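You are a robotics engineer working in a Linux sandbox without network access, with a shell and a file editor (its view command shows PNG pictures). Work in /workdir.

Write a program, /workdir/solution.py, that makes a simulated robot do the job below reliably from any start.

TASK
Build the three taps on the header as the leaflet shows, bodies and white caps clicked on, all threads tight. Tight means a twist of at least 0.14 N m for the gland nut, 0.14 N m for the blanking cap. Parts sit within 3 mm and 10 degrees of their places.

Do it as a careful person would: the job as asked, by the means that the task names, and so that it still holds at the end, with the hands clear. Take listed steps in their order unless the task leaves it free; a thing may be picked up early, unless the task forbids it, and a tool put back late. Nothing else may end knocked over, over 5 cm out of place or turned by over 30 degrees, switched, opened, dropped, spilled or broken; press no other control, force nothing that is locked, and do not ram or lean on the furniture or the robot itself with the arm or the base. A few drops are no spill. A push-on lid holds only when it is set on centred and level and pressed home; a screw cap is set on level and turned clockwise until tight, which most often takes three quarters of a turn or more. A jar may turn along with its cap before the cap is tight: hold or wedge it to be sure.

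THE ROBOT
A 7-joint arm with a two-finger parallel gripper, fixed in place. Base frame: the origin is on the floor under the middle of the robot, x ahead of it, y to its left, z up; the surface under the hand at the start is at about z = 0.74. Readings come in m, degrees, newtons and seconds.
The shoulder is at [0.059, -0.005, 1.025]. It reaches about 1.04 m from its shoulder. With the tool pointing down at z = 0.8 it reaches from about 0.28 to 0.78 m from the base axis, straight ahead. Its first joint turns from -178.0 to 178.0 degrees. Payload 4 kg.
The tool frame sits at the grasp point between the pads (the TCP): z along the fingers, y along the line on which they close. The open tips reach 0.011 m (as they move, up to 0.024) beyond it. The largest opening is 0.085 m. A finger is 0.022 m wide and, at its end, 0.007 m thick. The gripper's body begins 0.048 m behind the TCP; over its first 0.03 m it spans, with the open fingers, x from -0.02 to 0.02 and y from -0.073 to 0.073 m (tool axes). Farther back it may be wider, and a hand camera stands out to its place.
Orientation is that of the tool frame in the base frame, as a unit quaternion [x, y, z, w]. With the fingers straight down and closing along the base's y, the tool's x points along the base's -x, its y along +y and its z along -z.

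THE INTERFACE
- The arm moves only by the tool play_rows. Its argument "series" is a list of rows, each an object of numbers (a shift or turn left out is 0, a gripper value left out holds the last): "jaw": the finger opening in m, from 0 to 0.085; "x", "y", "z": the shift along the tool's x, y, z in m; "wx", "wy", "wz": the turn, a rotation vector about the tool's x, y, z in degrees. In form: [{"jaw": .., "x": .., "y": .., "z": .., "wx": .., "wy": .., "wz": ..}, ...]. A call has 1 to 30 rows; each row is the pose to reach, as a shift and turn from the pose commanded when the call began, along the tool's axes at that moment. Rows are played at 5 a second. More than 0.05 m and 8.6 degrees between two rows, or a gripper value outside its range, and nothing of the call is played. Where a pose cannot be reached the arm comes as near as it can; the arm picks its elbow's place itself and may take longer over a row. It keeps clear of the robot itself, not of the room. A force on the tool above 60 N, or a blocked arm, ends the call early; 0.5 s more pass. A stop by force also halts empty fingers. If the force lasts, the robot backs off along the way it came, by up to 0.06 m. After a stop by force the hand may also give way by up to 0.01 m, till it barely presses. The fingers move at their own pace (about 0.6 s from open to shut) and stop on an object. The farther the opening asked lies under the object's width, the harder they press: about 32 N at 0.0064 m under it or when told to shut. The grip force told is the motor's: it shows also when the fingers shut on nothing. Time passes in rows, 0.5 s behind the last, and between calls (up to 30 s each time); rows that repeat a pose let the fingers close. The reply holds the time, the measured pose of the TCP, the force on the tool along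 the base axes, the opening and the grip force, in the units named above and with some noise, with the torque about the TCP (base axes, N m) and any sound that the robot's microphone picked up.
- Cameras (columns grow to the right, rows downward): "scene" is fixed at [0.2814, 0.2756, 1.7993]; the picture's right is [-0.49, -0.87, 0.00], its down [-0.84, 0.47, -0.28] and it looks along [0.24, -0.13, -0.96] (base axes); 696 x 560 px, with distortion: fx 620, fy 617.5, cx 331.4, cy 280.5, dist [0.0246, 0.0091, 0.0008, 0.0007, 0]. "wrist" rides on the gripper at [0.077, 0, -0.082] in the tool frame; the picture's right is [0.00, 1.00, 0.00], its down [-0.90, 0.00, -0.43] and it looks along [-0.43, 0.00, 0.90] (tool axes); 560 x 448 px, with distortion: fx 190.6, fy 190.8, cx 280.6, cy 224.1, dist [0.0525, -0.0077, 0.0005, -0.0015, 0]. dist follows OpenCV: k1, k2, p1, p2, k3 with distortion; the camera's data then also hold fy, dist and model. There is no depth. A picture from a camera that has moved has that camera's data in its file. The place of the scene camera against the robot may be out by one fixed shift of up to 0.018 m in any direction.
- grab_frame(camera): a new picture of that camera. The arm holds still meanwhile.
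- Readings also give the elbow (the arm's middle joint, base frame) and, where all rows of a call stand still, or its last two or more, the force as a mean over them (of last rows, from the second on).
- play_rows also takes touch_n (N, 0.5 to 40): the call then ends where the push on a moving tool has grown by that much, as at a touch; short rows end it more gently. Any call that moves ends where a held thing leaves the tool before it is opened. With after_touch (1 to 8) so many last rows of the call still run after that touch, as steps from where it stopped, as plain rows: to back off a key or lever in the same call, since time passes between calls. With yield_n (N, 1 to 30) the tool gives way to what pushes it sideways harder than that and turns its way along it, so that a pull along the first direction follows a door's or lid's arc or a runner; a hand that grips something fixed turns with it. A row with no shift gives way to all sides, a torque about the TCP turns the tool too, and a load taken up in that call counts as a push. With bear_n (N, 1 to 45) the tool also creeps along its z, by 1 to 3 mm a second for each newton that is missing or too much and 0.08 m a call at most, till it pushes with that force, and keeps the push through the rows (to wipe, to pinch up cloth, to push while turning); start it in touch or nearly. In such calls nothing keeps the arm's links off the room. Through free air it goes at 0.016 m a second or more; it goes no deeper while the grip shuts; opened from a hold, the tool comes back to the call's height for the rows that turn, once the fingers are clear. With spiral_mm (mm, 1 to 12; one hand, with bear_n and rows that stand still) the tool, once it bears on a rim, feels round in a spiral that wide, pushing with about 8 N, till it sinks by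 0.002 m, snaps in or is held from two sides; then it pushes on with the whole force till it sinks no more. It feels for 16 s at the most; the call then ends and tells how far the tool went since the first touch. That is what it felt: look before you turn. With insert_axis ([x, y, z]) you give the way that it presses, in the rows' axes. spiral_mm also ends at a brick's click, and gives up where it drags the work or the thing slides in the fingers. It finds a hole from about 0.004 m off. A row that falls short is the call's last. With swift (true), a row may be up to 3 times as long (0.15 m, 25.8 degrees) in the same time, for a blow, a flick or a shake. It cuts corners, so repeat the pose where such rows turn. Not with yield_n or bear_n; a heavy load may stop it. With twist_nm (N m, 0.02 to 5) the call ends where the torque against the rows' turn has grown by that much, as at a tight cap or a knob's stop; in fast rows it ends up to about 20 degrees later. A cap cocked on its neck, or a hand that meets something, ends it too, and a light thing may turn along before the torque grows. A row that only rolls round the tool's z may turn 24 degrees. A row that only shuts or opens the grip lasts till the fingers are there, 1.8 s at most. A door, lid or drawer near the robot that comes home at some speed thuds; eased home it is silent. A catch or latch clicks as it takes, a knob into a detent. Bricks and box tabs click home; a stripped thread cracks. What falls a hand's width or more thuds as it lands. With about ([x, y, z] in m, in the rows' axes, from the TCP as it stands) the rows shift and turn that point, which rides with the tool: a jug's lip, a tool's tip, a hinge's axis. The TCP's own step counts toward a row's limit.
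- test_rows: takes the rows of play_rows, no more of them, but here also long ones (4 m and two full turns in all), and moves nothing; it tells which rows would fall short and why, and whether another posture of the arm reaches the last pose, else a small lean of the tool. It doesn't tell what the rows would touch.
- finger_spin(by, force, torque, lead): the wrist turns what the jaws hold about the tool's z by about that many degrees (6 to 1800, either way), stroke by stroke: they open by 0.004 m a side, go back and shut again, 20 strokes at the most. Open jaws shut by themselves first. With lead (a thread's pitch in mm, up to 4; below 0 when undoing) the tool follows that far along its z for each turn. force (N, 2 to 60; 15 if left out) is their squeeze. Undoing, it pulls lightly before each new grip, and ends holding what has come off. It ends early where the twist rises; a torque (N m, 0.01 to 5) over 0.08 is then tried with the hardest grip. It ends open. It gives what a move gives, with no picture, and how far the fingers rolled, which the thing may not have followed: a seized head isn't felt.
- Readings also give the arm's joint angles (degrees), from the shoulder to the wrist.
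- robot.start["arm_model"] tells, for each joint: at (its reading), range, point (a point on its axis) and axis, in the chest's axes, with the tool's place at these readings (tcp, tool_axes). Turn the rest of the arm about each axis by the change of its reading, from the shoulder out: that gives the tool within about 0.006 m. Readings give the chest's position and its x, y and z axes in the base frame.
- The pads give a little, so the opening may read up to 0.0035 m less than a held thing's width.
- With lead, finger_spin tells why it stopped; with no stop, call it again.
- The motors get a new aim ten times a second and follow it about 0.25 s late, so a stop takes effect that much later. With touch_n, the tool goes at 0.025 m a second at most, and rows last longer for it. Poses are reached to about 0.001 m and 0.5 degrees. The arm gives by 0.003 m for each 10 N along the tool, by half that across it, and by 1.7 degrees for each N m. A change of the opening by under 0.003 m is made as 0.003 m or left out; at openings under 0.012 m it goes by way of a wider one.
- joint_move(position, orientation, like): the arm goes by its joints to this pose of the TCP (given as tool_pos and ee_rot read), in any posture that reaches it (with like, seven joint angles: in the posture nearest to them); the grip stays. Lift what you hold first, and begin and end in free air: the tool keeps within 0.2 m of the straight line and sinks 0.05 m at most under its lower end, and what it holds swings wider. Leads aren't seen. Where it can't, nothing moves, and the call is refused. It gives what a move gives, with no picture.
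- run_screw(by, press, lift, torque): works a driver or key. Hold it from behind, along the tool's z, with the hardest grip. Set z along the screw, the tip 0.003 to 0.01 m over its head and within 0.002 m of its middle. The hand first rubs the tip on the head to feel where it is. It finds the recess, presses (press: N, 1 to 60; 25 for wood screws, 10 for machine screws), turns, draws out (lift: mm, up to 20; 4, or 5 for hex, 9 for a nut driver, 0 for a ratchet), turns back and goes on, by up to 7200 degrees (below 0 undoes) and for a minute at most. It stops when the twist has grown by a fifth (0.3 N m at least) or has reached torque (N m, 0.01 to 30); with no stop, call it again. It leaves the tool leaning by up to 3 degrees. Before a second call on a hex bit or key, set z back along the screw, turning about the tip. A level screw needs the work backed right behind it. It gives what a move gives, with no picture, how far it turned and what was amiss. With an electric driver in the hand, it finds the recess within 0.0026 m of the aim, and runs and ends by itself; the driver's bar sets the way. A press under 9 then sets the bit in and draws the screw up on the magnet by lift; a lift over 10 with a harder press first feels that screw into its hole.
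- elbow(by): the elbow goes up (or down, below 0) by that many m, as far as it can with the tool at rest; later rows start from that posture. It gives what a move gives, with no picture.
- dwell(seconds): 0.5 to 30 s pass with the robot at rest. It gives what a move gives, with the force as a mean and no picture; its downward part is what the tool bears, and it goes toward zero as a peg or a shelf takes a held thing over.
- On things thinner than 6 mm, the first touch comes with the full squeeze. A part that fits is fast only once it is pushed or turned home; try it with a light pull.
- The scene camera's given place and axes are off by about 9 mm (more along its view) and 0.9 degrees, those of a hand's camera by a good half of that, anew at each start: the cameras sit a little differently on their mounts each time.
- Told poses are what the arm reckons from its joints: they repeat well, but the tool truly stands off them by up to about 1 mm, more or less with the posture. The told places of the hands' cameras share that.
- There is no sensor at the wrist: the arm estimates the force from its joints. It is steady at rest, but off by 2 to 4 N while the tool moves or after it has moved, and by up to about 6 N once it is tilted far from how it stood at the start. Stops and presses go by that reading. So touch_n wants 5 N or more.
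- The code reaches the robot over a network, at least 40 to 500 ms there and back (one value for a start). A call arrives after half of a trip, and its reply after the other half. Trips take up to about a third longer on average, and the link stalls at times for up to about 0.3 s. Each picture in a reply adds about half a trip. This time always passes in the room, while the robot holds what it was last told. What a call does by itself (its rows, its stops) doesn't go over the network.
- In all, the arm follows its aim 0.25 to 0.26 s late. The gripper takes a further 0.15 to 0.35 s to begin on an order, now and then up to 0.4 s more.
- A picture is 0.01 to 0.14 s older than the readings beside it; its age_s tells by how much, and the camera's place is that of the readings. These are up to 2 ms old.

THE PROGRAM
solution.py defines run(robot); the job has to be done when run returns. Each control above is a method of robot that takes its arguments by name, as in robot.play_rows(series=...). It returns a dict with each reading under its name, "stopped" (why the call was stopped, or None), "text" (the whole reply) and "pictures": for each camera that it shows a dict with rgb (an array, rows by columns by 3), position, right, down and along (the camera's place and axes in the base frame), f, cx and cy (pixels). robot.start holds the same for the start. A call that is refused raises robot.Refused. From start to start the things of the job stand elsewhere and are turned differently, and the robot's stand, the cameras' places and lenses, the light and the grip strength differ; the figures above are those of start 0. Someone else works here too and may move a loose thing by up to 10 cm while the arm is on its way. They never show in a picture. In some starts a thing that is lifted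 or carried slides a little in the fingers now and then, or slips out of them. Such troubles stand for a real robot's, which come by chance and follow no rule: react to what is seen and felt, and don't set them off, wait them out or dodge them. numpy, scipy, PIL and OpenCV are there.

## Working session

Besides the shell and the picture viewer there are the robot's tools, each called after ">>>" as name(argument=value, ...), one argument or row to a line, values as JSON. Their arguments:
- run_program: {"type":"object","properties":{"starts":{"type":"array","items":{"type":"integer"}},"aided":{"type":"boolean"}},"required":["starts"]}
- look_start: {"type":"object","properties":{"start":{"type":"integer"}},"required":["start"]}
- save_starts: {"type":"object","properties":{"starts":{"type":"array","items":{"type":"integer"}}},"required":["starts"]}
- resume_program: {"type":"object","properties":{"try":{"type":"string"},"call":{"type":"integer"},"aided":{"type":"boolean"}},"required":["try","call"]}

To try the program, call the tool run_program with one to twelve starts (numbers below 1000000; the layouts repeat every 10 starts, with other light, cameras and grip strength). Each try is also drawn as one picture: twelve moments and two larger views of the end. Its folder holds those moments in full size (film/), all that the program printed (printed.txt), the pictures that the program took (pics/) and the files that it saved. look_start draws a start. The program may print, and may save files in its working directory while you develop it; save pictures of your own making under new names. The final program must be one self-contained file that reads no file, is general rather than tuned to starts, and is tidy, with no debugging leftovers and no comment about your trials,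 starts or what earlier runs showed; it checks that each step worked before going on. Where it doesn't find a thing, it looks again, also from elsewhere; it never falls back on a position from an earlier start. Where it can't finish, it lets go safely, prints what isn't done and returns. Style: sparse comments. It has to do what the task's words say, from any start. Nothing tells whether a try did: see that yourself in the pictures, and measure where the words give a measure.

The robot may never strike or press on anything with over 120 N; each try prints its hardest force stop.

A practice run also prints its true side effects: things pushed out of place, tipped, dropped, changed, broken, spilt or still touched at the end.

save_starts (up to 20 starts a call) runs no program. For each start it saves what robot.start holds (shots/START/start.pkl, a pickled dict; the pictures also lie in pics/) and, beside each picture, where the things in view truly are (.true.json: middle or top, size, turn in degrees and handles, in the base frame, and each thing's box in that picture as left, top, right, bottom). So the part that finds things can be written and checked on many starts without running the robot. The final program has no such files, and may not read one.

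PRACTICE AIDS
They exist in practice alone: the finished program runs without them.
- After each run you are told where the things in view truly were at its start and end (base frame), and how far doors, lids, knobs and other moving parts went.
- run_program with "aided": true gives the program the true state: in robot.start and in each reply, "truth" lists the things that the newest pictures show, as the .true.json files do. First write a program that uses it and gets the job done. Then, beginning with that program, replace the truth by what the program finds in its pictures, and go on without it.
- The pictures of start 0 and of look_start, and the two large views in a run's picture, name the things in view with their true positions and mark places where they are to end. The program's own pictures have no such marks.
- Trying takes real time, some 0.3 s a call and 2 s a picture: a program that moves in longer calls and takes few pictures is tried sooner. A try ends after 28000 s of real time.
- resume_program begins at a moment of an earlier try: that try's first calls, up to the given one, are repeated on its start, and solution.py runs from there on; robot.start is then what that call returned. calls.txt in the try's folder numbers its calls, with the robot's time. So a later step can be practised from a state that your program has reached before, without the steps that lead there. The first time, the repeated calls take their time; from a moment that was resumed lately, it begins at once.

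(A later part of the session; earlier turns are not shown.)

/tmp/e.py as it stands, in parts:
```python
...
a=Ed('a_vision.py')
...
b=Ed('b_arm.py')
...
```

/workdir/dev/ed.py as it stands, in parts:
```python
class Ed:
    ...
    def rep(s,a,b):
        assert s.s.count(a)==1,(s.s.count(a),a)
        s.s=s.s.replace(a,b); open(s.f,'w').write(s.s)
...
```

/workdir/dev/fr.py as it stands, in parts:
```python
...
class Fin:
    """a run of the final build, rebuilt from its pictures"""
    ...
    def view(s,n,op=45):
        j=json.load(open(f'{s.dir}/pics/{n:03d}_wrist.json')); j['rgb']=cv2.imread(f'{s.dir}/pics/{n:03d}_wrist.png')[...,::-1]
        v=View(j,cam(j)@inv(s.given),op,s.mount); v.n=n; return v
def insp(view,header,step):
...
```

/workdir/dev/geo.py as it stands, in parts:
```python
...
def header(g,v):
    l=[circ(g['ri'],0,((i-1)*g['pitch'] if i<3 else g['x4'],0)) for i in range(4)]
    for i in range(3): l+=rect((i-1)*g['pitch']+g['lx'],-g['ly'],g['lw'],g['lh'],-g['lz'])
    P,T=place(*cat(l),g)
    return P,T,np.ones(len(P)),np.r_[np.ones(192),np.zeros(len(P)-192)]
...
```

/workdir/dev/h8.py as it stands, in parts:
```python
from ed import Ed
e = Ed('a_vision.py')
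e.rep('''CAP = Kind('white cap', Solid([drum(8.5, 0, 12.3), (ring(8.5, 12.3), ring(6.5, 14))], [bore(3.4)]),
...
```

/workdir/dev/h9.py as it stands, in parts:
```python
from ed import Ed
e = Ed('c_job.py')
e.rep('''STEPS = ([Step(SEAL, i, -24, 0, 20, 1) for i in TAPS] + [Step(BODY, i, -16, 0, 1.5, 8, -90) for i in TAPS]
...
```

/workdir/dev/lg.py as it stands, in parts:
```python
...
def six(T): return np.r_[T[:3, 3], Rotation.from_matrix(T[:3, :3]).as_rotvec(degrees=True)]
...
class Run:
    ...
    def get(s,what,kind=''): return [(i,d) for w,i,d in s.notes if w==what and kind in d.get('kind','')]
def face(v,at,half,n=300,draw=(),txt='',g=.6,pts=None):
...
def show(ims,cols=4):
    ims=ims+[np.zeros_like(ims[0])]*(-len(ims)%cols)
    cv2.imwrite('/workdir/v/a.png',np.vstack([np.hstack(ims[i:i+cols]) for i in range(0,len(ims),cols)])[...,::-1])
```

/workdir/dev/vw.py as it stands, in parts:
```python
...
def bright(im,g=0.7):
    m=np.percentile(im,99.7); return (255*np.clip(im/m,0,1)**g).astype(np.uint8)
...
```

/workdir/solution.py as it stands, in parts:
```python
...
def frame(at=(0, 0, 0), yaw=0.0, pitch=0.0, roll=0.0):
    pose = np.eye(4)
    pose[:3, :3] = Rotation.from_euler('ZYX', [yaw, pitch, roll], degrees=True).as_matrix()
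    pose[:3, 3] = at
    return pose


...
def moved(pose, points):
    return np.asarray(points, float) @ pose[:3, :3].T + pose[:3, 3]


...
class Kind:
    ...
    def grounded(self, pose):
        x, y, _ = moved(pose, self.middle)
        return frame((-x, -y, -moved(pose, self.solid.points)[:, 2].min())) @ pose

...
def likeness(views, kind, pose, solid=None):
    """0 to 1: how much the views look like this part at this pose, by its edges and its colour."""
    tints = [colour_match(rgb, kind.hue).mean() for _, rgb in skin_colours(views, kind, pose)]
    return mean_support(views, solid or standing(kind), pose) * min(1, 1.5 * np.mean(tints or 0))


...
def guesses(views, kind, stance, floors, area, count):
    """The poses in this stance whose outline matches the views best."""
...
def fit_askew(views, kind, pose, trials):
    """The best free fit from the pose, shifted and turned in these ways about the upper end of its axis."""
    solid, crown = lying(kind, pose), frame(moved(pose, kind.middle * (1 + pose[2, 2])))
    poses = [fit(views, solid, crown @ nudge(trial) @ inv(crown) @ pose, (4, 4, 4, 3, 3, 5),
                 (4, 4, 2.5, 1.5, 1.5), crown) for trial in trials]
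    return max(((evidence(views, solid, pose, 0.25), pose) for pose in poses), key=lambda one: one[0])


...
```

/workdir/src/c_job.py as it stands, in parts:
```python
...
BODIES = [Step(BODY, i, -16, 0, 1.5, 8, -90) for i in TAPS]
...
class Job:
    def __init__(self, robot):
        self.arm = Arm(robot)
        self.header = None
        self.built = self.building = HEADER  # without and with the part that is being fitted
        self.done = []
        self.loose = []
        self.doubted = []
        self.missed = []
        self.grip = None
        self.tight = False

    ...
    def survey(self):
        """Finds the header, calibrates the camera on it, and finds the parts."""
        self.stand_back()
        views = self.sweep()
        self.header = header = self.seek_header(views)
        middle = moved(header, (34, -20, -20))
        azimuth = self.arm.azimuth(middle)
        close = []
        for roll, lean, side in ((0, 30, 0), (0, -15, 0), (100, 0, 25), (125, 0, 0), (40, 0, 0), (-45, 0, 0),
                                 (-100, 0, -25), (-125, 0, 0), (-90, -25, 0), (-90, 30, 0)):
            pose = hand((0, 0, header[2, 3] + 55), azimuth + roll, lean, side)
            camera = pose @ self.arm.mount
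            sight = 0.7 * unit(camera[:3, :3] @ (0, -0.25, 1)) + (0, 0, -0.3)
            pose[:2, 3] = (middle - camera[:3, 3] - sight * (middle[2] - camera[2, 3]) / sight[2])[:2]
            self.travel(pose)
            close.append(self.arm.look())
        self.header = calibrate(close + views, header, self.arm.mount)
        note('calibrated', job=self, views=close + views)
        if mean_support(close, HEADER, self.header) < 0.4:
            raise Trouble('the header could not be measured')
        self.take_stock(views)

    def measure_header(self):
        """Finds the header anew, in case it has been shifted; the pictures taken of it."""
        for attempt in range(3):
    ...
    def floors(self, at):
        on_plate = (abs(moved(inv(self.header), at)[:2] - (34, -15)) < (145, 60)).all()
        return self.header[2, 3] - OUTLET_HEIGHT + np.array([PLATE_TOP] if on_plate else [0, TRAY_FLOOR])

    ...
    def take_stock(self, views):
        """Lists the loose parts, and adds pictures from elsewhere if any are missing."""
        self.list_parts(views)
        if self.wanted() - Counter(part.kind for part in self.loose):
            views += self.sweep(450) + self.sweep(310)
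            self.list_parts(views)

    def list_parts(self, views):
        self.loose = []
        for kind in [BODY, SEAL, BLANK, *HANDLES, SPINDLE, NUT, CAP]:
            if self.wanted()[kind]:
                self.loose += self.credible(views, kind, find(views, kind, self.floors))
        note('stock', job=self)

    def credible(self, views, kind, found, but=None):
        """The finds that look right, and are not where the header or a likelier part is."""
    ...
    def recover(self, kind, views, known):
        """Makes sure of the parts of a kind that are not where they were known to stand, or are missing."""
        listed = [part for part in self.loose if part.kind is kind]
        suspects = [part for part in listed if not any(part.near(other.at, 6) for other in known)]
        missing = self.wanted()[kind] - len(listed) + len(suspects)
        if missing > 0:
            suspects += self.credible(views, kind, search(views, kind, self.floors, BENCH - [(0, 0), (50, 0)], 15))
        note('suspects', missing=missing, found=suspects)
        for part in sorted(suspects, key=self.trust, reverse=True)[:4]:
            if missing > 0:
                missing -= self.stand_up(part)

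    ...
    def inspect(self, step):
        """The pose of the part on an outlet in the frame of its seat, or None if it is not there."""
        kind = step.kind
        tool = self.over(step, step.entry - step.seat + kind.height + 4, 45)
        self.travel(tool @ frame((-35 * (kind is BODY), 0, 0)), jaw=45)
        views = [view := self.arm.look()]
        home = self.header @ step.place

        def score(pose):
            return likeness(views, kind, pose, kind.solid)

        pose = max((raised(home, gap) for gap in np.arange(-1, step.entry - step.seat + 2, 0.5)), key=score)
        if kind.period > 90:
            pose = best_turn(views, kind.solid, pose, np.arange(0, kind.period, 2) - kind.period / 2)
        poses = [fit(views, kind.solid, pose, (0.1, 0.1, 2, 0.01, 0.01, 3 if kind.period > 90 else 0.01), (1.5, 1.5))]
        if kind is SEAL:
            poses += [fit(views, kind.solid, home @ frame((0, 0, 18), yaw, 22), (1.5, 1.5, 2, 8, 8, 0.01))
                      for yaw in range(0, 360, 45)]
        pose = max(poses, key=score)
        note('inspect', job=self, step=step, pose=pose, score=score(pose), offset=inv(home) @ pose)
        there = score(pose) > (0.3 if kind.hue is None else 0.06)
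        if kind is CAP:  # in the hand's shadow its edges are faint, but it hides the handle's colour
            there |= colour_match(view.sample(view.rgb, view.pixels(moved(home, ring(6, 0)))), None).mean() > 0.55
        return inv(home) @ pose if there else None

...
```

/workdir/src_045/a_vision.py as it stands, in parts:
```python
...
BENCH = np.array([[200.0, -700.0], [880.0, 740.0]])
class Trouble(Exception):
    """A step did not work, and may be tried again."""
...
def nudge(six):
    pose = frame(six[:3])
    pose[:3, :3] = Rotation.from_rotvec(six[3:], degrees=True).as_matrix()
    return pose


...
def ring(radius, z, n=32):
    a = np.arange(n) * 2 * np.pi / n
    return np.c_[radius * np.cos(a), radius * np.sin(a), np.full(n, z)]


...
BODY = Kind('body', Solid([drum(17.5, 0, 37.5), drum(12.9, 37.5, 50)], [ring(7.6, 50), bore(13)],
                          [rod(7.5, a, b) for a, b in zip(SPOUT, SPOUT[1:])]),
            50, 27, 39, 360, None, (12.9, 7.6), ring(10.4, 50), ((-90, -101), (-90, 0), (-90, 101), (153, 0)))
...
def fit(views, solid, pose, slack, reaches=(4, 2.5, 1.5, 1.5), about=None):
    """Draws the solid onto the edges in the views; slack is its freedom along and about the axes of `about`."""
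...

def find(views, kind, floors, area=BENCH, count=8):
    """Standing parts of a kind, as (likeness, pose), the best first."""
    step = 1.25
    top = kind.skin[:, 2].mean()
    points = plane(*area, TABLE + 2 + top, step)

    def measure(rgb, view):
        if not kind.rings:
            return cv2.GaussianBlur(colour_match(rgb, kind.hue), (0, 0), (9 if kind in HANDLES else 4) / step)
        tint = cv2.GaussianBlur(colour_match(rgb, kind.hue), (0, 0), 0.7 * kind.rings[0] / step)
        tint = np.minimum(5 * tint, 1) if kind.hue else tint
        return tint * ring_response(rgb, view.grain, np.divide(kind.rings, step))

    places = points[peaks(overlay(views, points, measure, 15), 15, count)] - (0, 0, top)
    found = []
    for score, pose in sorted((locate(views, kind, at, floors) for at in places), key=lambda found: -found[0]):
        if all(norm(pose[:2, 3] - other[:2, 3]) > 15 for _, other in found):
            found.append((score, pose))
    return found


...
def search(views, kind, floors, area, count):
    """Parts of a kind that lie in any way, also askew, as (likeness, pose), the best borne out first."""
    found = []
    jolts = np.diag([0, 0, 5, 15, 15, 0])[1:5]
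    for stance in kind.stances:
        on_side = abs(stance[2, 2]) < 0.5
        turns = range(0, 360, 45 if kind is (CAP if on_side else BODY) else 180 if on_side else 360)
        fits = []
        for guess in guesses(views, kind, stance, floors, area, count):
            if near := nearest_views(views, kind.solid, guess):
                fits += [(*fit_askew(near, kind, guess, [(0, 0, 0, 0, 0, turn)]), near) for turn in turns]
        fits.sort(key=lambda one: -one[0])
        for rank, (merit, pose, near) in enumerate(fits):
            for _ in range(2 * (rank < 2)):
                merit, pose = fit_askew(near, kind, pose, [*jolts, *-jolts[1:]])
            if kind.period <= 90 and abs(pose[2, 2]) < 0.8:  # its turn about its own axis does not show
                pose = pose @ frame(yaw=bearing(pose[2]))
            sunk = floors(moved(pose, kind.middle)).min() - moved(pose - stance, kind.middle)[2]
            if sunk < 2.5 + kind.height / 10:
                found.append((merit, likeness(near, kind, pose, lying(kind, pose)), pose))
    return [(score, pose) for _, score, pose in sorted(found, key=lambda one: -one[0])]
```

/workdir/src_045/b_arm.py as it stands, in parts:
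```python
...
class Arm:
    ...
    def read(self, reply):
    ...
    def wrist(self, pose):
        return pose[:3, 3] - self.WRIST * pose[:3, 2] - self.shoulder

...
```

View /workdir/v/a.png

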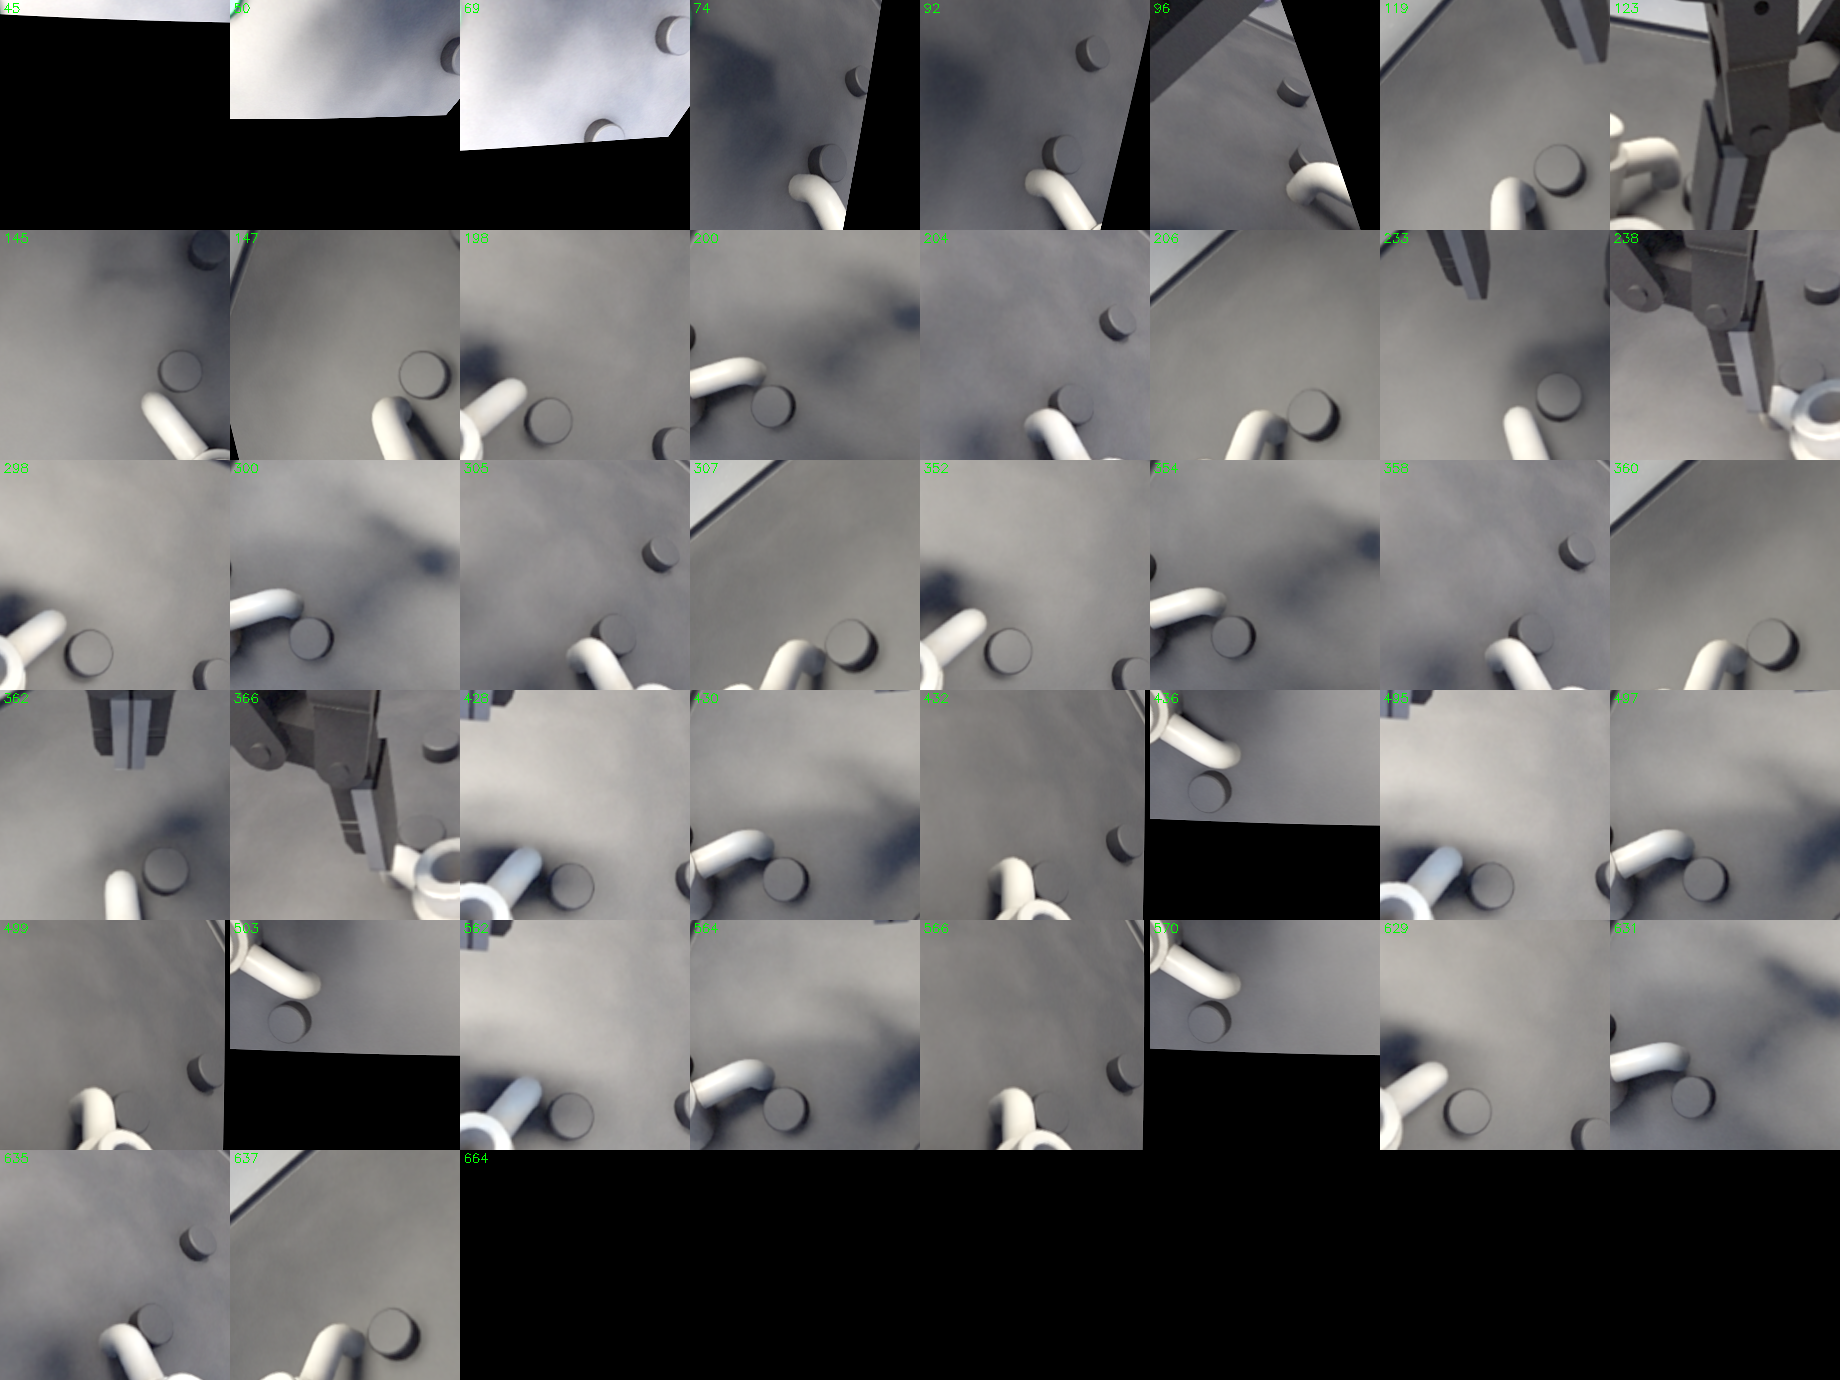

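```bash
cd /workdir/dev && cat > y4.py <<'E'
from fr import *
r=Fin(46,105)
j=Job.__new__(Job); j.header=r.header
at=np.array([661,118,769.])
ims=[]
for ns in ((198,200,202,204,206),(298,300,302,305,307),(352,354,356,358,360),(428,430,432,434,436),(629,631,633,635,637)):
    vs=[r.view(n,0) for n in ns]
    f=search(vs,BODY,j.floors,(at-60,at+60),5)
    print(ns[0],j.floors(at),[('%.2f'%s,p[:3,3],'t%.0f'%np.degrees(np.arccos(p[2,2]))) for s,p in f[:3]])
    ims+=[face(v,at,50,280,[(BODY.solid,f[0][1])]) for v in vs]
show(ims,5)
E
python y4.py
```

```text
198 [740.5 744.5] [('0.32', array([677.8, 113.8, 747.9]), 't12'), ('0.19', array([668.9, 115.6, 796.4]), 't156'), ('0.19', array([674.3, 116.8, 753.7]), 't10')]
298 [740.5 744.5] [('0.24', array([672.7, 117.8, 753.2]), 't8'), ('0.18', array([670.4, 120.6, 744.6]), 't8'), ('0.17', array([669. , 115.3, 794.3]), 't158')]
352 [740.5 744.5] [('0.31', array([677.8, 113.9, 748.2]), 't12'), ('0.24', array([668.9, 114.3, 790. ]), 't160'), ('0.20', array([673.1, 118.7, 750.3]), 't8')]
428 [740.5 744.5] [('0.29', array([673.2, 112.4, 747. ]), 't10'), ('0.29', array([663.4, 116.2, 787.5]), 't165'), ('0.21', array([672.5, 112.8, 749.8]), 't9')]
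629 [740.5 744.5] [('0.30', array([673.2, 112.2, 747.7]), 't11'), ('0.23', array([665.5, 116.2, 795.6]), 't166'), ('0.19', array([665. , 115.6, 795.5]), 't171')]
```

View /workdir/v/a.png

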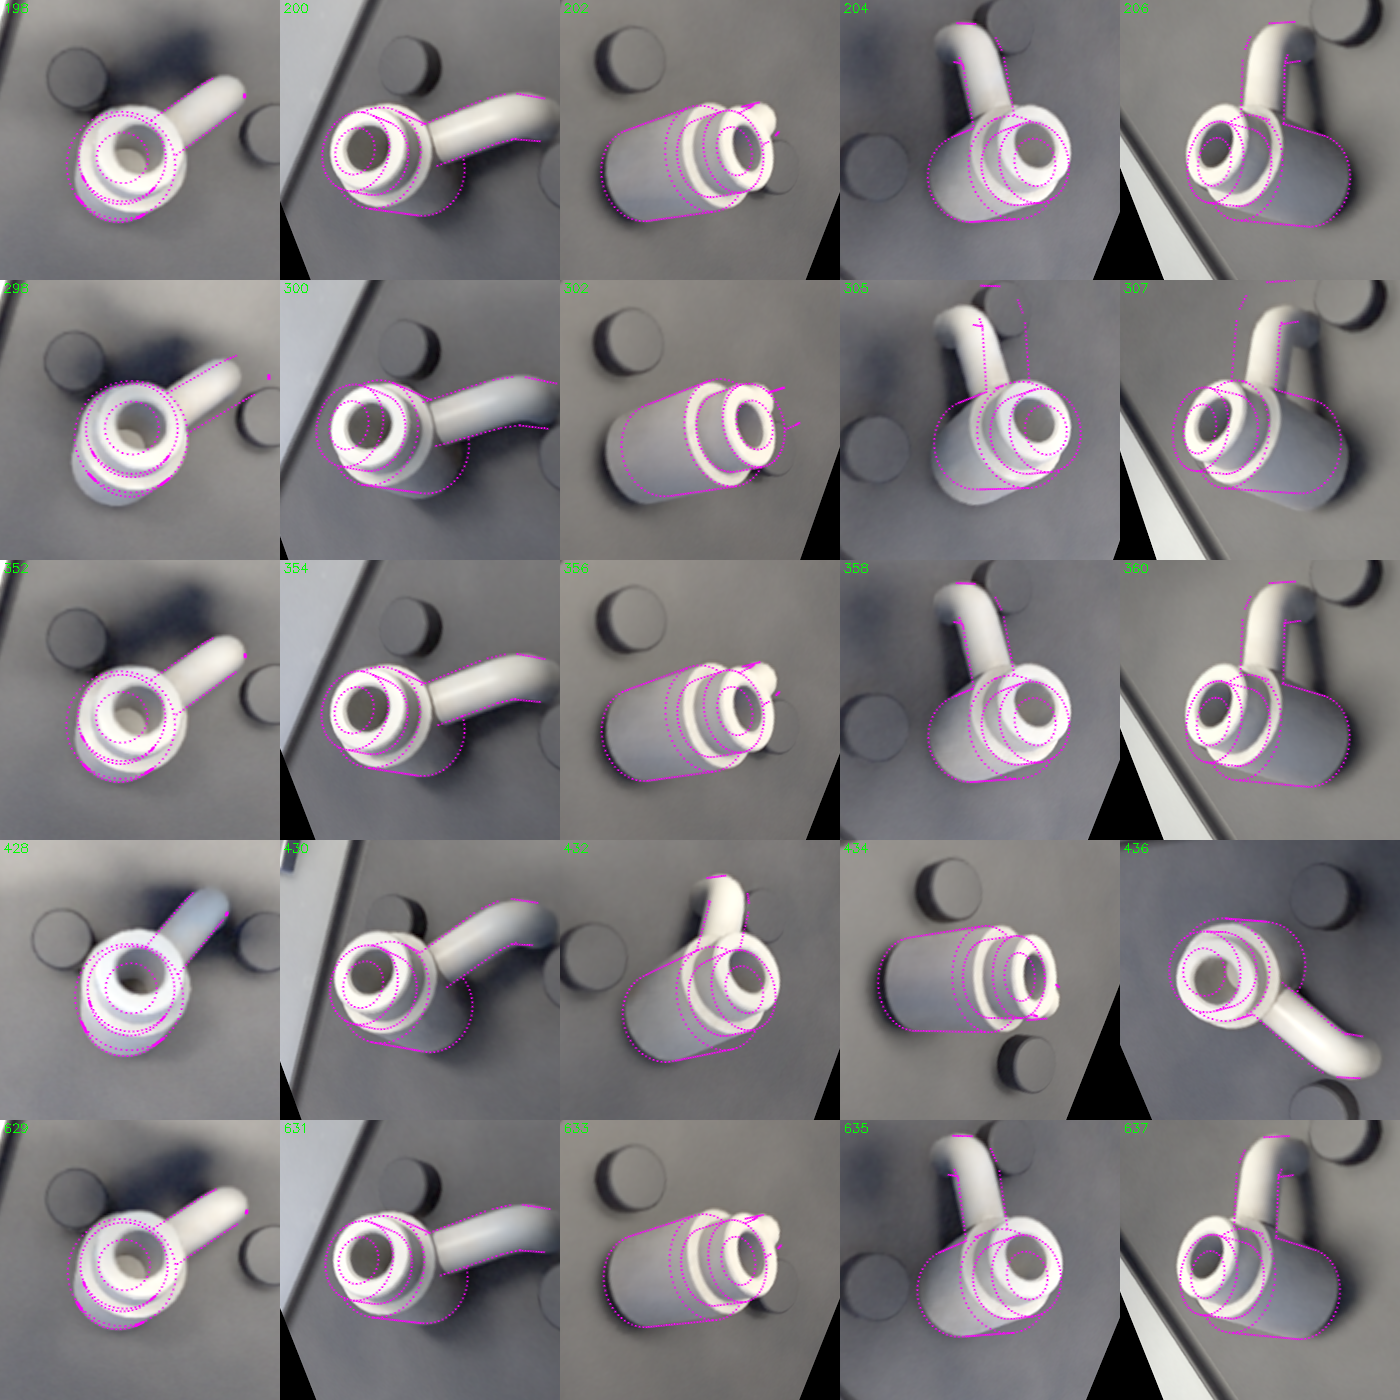

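```bash
cd /workdir/dev && cmp ../solution.py ../runs/047_start123/solution.py && echo same && cat > y5.py <<'E'
from fr import *
r=Fin(46,105)
j=Job.__new__(Job); j.header=r.header
at=np.array([661,118,769.])
ims=[]
for ns in ((198,200,202,204,206),(428,430,432,434,436)):
    vs=[r.view(n,0) for n in ns]
    best=[]
    for pitch in (10,15,20,25):
        st=BODY.grounded(frame(pitch=pitch))
        for g in guesses(vs,BODY,st,j.floors,(at-60,at+60),3):
            m,p=fit_askew(vs,BODY,g,[np.zeros(6)])
            m,p=fit_askew(vs,BODY,p,[np.zeros(6)])
            best.append((m,p))
            print(ns[0],pitch,'%.0f %.2f'%(m,likeness(vs,BODY,p)),p[:3,3],'up in body',(p[2,:3]).round(3).tolist(),'t%.1f'%np.degrees(np.arccos(p[2,2])),'low %.1f'%moved(p,BODY.solid.points)[:,2].min())
    p=max(best,key=lambda b:b[0])[1]
    ims+=[face(v,at,50,280,[(BODY.solid,p)]) for v in vs]
show(ims,5)
E
python y5.py
```

```text
same
198 10 670 0.68 [677.9 113.6 749.4] up in body [-0.281, -0.092, 0.955] t17.2 low 744.0
198 15 670 0.68 [677.9 113.6 749.4] up in body [-0.281, -0.091, 0.955] t17.2 low 744.0
198 20 670 0.68 [677.9 113.6 749.4] up in body [-0.281, -0.092, 0.955] t17.2 low 744.0
198 25 670 0.68 [677.9 113.6 749.4] up in body [-0.281, -0.091, 0.955] t17.2 low 744.0
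428 10 635 0.67 [673.1 112.4 749.3] up in body [-0.28, -0.093, 0.955] t17.2 low 744.0
428 15 636 0.67 [673.1 112.4 749.3] up in body [-0.28, -0.093, 0.955] t17.2 low 744.0
428 20 635 0.67 [673.1 112.4 749.3] up in body [-0.28, -0.093, 0.955] t17.2 low 744.0
428 25 636 0.67 [673.1 112.4 749.3] up in body [-0.281, -0.093, 0.955] t17.2 low 744.0
```

View /workdir/v/a.png

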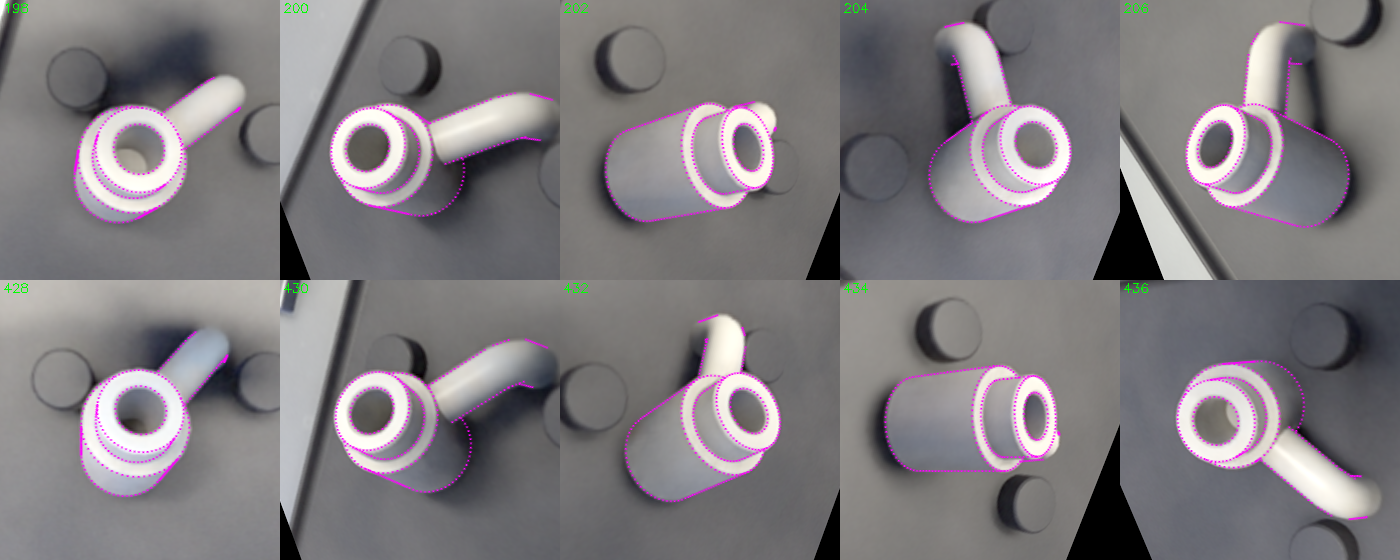

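```bash
cd /workdir/dev && cat > y6.py <<'E'
from fr import *
import re
from multiprocessing import Pool
def cocked(v,p):
    ps=[fit([v],BODY.solid,p@nudge(np.r_[0,0,0,t]),(1,1,2,3,3,3)) for t in ring(6,0,6)]
    return max(((likeness([v],BODY,q,BODY.solid),q) for q in ps),key=lambda a:a[0])
def one(d):
    txt=open(d+'/printed.txt').read(); kind=None; want=[]
    for l in txt.splitlines():
        m=re.search(r'=========== (.*) on the',l)
        if m: kind=m.group(1)
        m=re.search(r'inspect #(\d+) (-?[\d.]+) gap',l)
        if m and kind=='body' and float(m.group(2))<0.5: want.append((int(m.group(1)),l))
        if m and kind=='gland nut' and 0.15<float(m.group(2))<0.45: print('NUT',d[-12:],l[:130])
    if not want: return
    n,st=d.split('/')[-1].split('_start'); r=Run(n,st)
    for i,l in want:
        e=dict(r.get('inspect','body'))[i]; v=r.view(i); s,q=cocked(v,e['pose'])
        print(d[-12:],l[9:110],'-> %.2f tilt %.0f'%(s,np.degrees(np.arccos(q[2,2]))))
r=Fin(47,123)
for n in (198,209,269):
    v=r.view(n); p,sc,o=insp(v,r.header,BODIES[2]); s,q=cocked(v,p); print(n,'%.2f'%s,six(inv(r.header@BODIES[2].place)@q))
ds=[d for d in sorted(glob.glob('/workdir/runs/0[34]*')) if glob.glob(d+'/**/log.pkl',recursive=True)]
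with Pool(3) as p: p.map(one,ds)
rng=[]
for d in ds:
    t=open(d+'/printed.txt').read(); m=re.search(r'stock #\d+ (.*)',t); h=re.search(r'calibrated header \[([^\]]*)\]',t)
    if m and h:
        hy=float(h.group(1).split()[1]); a=np.array([[float(x) for x in g] for g in re.findall(r'(\d\.\d\d)\((-?\d+),(-?\d+)\)',m.group(1))])
        y=a[a[:,0]>.45,2]-hy; rng.append((y.min(),y.max(),(a[:,2]-hy).min(),(a[:,2]-hy).max(),len(y)))
rng=np.array(rng); print(len(rng),rng.min(0),rng.max(0))
ims=[]
for s in (121,120,117):
    fs=sorted(glob.glob(f'/workdir/runs/047_start{s}/pics/0*wrist.png'))
    ims+=[bright(np.float32(cv2.imread(f)[...,::-1]),.5) for f in (fs[1],fs[6])]
show(ims,2)
E
python y6.py
```

```text
198 0.65 [-0.1 -0.   2.9  3.5  4.1 -2.4]
209 0.65 [-0.2  0.   2.4  3.7  4.2 -2. ]
269 0.65 [-0.1  0.1  2.7  3.5  4.  -2.2]
/031_start55  #235 0.14 gap -0.5 turn -34.2 tilt 0  -> 0.23 tilt 5
/037_start82  #213 0.20 gap -0.1 turn 96.2 tilt 0  -> 0.36 tilt 6
/037_start85  #159 0.13 gap -0.7 turn -52.1 tilt 0  -> 0.26 tilt 5
NUT /037_start86   inspect #409 0.40 gap -1.3 turn 0.0 tilt 0 
/037_start86  #118 0.18 gap -1.0 turn -2.2 tilt 0  -> 0.35 tilt 6
NUT /040_start89   inspect #305 0.39 gap -0.1 turn 0.0 tilt 0 TRUE[591.   2. 841.] y120.0 t0
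NUT /040_start89   inspect #312 0.38 gap -0.4 turn 0.0 tilt 0 TRUE[591.   2. 841.] y120.0 t0
NUT /040_start89   inspect #319 0.42 gap -0.3 turn 0.0 tilt 0 TRUE[591.   2. 841.] y120.0 t0
NUT /040_start91   inspect #231 0.16 gap 0.5 turn -0.0 tilt 0 
NUT /041_start89   inspect #310 0.44 gap -0.5 turn 0.0 tilt 0 TRUE[591.   2. 841.] y127.0 t0
044_start209  #163 0.18 gap -0.7 turn -34.8 tilt 0  -> 0.31 tilt 7
044_start209  #208 0.18 gap -0.1 turn -33.6 tilt 0  -> 0.28 tilt 6
044_start209  #265 0.17 gap -1.2 turn -35.8 tilt 0  -> 0.26 tilt 7
044_start209  #310 0.19 gap -2.0 turn -35.0 tilt 0  -> 0.31 tilt 7
/035_start69  #225 0.33 gap 6.6 turn 14.9 tilt 0 TRUE[568.  74. 820.] y-82.0 t5 -> 0.69 tilt 6
/036_start70  #128 0.15 gap 1.7 turn -0.0 tilt 0  -> 0.30 tilt 4
/036_start70  #193 0.17 gap 2.0 turn -176.6 tilt 0  -> 0.28 tilt 4
/036_start70  #304 0.25 gap -1.5 turn -32.9 tilt 0  -> 0.36 tilt 6
/036_start76  #136 0.22 gap -1.0 turn -97.5 tilt 0  -> 0.28 tilt 6
/036_start76  #241 0.22 gap -1.0 turn -17.8 tilt 0  -> 0.33 tilt 5
038_start204  #264 0.18 gap -1.5 turn -29.2 tilt 0  -> 0.33 tilt 6
038_start204  #308 0.18 gap -0.8 turn -35.1 tilt 0  -> 0.34 tilt 6
/038_start97  #139 0.49 gap 0.2 turn -1.1 tilt 0 TRUE[596.  20. 819.] y-4.0 t0 -> 0.31 tilt 6
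NUT 045_start215   inspect #306 0.16 gap -0.4 turn 0.0 tilt 0 
045_start227  #163 0.49 gap 0.4 turn -0.5 tilt 0  -> 0.34 tilt 6
/031_start59  #211 0.20 gap -0.8 turn -24.8 tilt 0  -> 0.40 tilt 5
/035_start63  #114 0.16 gap -0.0 turn -173.8 tilt 0  -> 0.31 tilt 4
/037_start89  #113 0.15 gap 1.1 turn -15.6 tilt 0  -> 0.32 tilt 3
/037_start89  #169 0.16 gap 1.2 turn -2.2 tilt 0  -> 0.31 tilt 4
/037_start89  #226 0.16 gap 2.1 turn -23.2 tilt 0  -> 0.26 tilt 3
/037_start89  #282 0.16 gap 0.4 turn -2.7 tilt 0  -> 0.31 tilt 4
/037_start89  #338 0.16 gap 1.0 turn -3.2 tilt 0  -> 0.32 tilt 4
/037_start89  #395 0.16 gap 1.2 turn 0.4 tilt 0  -> 0.24 tilt 3
/037_start89  #453 0.14 gap 2.0 turn 0.2 tilt 0  -> 0.29 tilt 4
/037_start89  #562 0.13 gap 1.7 turn -2.1 tilt 0  -> 0.31 tilt 4
/037_start89  #618 0.15 gap 1.4 turn -0.0 tilt 0  -> 0.28 tilt 3
/037_start92  #199 0.15 gap -1.0 turn -17.7 tilt 0  -> 0.28 tilt 5
044_start218  #144 0.34 gap 0.7 turn 8.0 tilt 0 TRUE[568. 149. 820.] y-85.0 t6 -> 0.62 tilt 4
045_start209  #217 0.19 gap -0.7 turn -32.6 tilt 0  -> 0.30 tilt 5
96 [-415.9  330.4 -425.4  330.4   15. ] [-347.9  399.3 -380.4  399.3   16. ]
```

View /workdir/v/a.png

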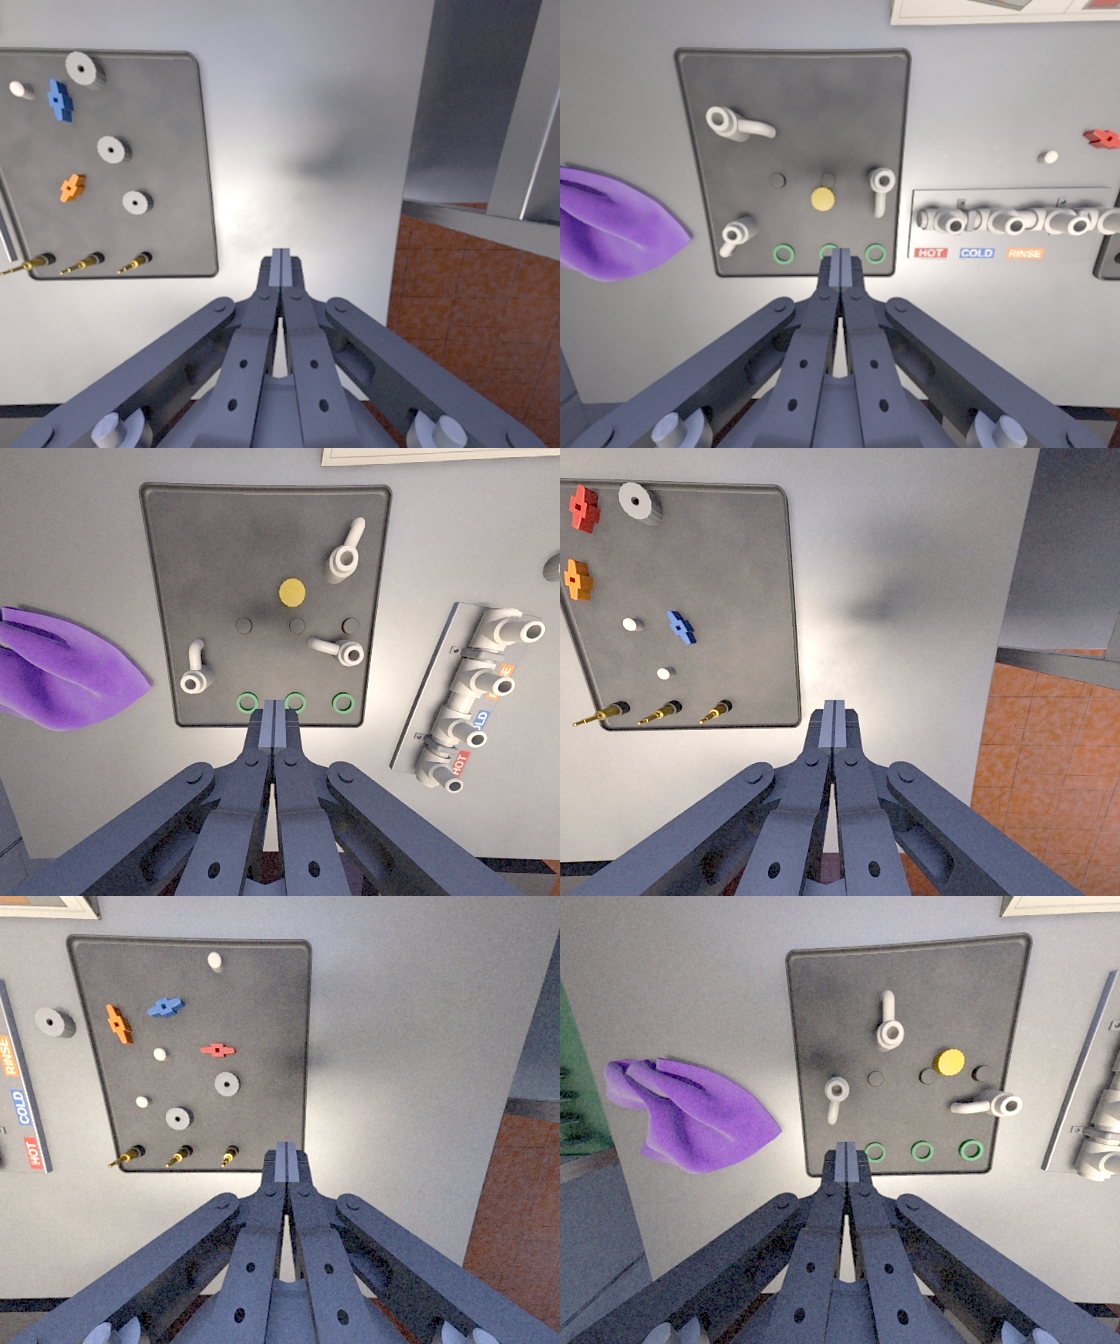

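```bash
cd /workdir && cp solution.py solution_047.py && cd dev && python - <<'E'
from ed import Ed
a=Ed('a_vision.py')
a.rep("""    for stance in kind.stances:
        on_side""","""    on_spout = [kind.grounded(frame(pitch=17))] if kind is BODY else []
    for stance in kind.stances + on_spout:
        on_side""")
a.rep("def find(views, kind, floors, area=BENCH, count=8):","def find(views, kind, floors, area, count=8):")
c=Ed('c_job.py')
c.rep("""        self.header = None
        self.built""","""        self.header = None
        self.area = BENCH.copy()  # where parts are sought
        self.built""")
c.rep('''"""Finds the header, calibrates the camera on it, and finds the parts."""''','''"""Finds the header, calibrates the camera on it, and finds the parts and the stretch of bench round them."""''')
c.rep("""            raise Trouble('the header could not be measured')
        self.take_stock(views)
""","""            raise Trouble('the header could not be measured')
        self.take_stock(views)
        across = [part.at[1] for part in self.loose if part.score > 0.45] + [self.header[1, 3]]
        self.area[:, 1] = BENCH[:, 1].clip(min(across) - 190, max(across) + 190)
""")
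c.rep("find(views, kind, self.floors))","find(views, kind, self.floors, self.area))")
c.rep("""            suspects += self.credible(views, kind, search(views, kind, self.floors, BENCH - [(0, 0), (50, 0)], 15))""",
"""            suspects += self.credible(views, kind, search(views, kind, self.floors, self.area - [(0, 0), (50, 0)], 15))""")
c.rep("""                      for yaw in range(0, 360, 45)]
        pose = max(poses, key=score)""","""                      for yaw in range(0, 360, 45)]
        if kind is BODY and score(poses[0]) < 0.45:
            cocked = [fit(views, kind.solid, poses[0] @ nudge(np.r_[0, 0, 0, tilt]), (1, 1, 2, 3, 3, 3))
                      for tilt in ring(6, 0, 6)]
            poses += [pose for pose in cocked if score(pose) > 0.48]
        pose = max(poses, key=score)""")
E
python y4.py; cd .. && src/final && diff solution.py solution_047.py; ls runs/046_start103/pics | grep wrist.png | sed 's/_wrist.png//' | sort -n | awk '$1>560' | tr '\n' ' '
```

```text
198 [740.5 744.5] [('0.68', array([677.9, 113.6, 749.4]), 't17'), ('0.56', array([677.8, 113.6, 749.4]), 't17'), ('0.32', array([677.8, 113.8, 747.9]), 't12')]
298 [740.5 744.5] [('0.67', array([678.1, 113.6, 749.5]), 't17'), ('0.56', array([678. , 113.6, 749.6]), 't17'), ('0.29', array([676.8, 122.3, 748.8]), 't15')]
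352 [740.5 744.5] [('0.67', array([677.8, 113.7, 749.5]), 't17'), ('0.55', array([677.8, 113.8, 749.5]), 't17'), ('0.31', array([677.8, 113.9, 748.2]), 't12')]
428 [740.5 744.5] [('0.67', array([673. , 112.4, 749.3]), 't17'), ('0.54', array([673. , 112.4, 749.5]), 't17'), ('0.36', array([669.2, 109.2, 749. ]), 't15')]
629 [740.5 744.5] [('0.67', array([673. , 112.3, 749.6]), 't17'), ('0.55', array([672.9, 112.3, 749.7]), 't17'), ('0.31', array([667. , 104.7, 750.2]), 't18')]
unused run
1577 lines
533c533
< def find(views, kind, floors, area, count=8):
---
> def find(views, kind, floors, area=BENCH, count=8):
596,597c596
<     on_spout = [kind.grounded(frame(pitch=17))] if kind is BODY else []
<     for stance in kind.stances + on_spout:
---
>     for stance in kind.stances:
941d939
<         self.area = BENCH.copy()  # where parts are sought
1027c1025
<         """Finds the header, calibrates the camera on it, and finds the parts and the stretch of bench round them."""
---
>         """Finds the header, calibrates the camera on it, and finds the parts."""
1046,1047d1043
<         across = [part.at[1] for part in self.loose if part.score > 0.45] + [self.header[1, 3]]
<         self.area[:, 1] = BENCH[:, 1].clip(min(across) - 190, max(across) + 190)
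1085c1081
<                 self.loose += self.credible(views, kind, find(views, kind, self.floors, self.area))
---
>                 self.loose += self.credible(views, kind, find(views, kind, self.floors))
1313c1309
<             suspects += self.credible(views, kind, search(views, kind, self.floors, self.area - [(0, 0), (50, 0)], 15))
---
>             suspects += self.credible(views, kind, search(views, kind, self.floors, BENCH - [(0, 0), (50, 0)], 15))
1369,1372d1364
<         if kind is BODY and score(poses[0]) < 0.45:
<             cocked = [fit(views, kind.solid, poses[0] @ nudge(np.r_[0, 0, 0, tilt]), (1, 1, 2, 3, 3, 3))
<                       for tilt in ring(6, 0, 6)]
<             poses += [pose for pose in cocked if score(pose) > 0.48]
573 575 577 579 583 590 596 598 600 604 610 616 619 623 629 635 637 639 641 643 647 654 660 665 667 669 673 679 682 691 693 695 697 699 701 703 705 707 709 711 713 715 717 719 721 723 725 727 729 731 734 736 738 740 742 744 746 748 750 752 754 756 758 760 762 764 766 770 777 780 789 791 793 795 797 799 801 803 805 807 809 811 814 816 818 820 824 830 836 841 843 845 849 861 863 865 867 869 871 873 875 877 879 881 883 885 887 889 891 893 895 897 899 902 904 906 908 910 912 914 918 924 927 935 937 939 941 943 945 947 949 951 954 956 958 960 962 964 966 970 976 982 987 989 991 993 997 1003 1010 1069 1071 1073 1075 
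```

```bash
cd /workdir/dev && cat > y7.py <<'E'
from fr import *
ims=[]
for st,ns in ((103,(654,673,679,682,770,777,780,830,849,918,924,927,976)),(105,(978,998,1004,1007,1056))):
    r=Fin(46,st)
    for n in ns:
        v=r.view(n,17)
        ims.append(face(v,moved(v.tool,(0,0,22)),32,300,txt=f'{st} z{v.tool[2,3]:.0f} l{np.degrees(np.arcsin(v.tool[2,0])):.0f}'))
show(ims,6)
E
python y7.py
```

```text
(no output)
```

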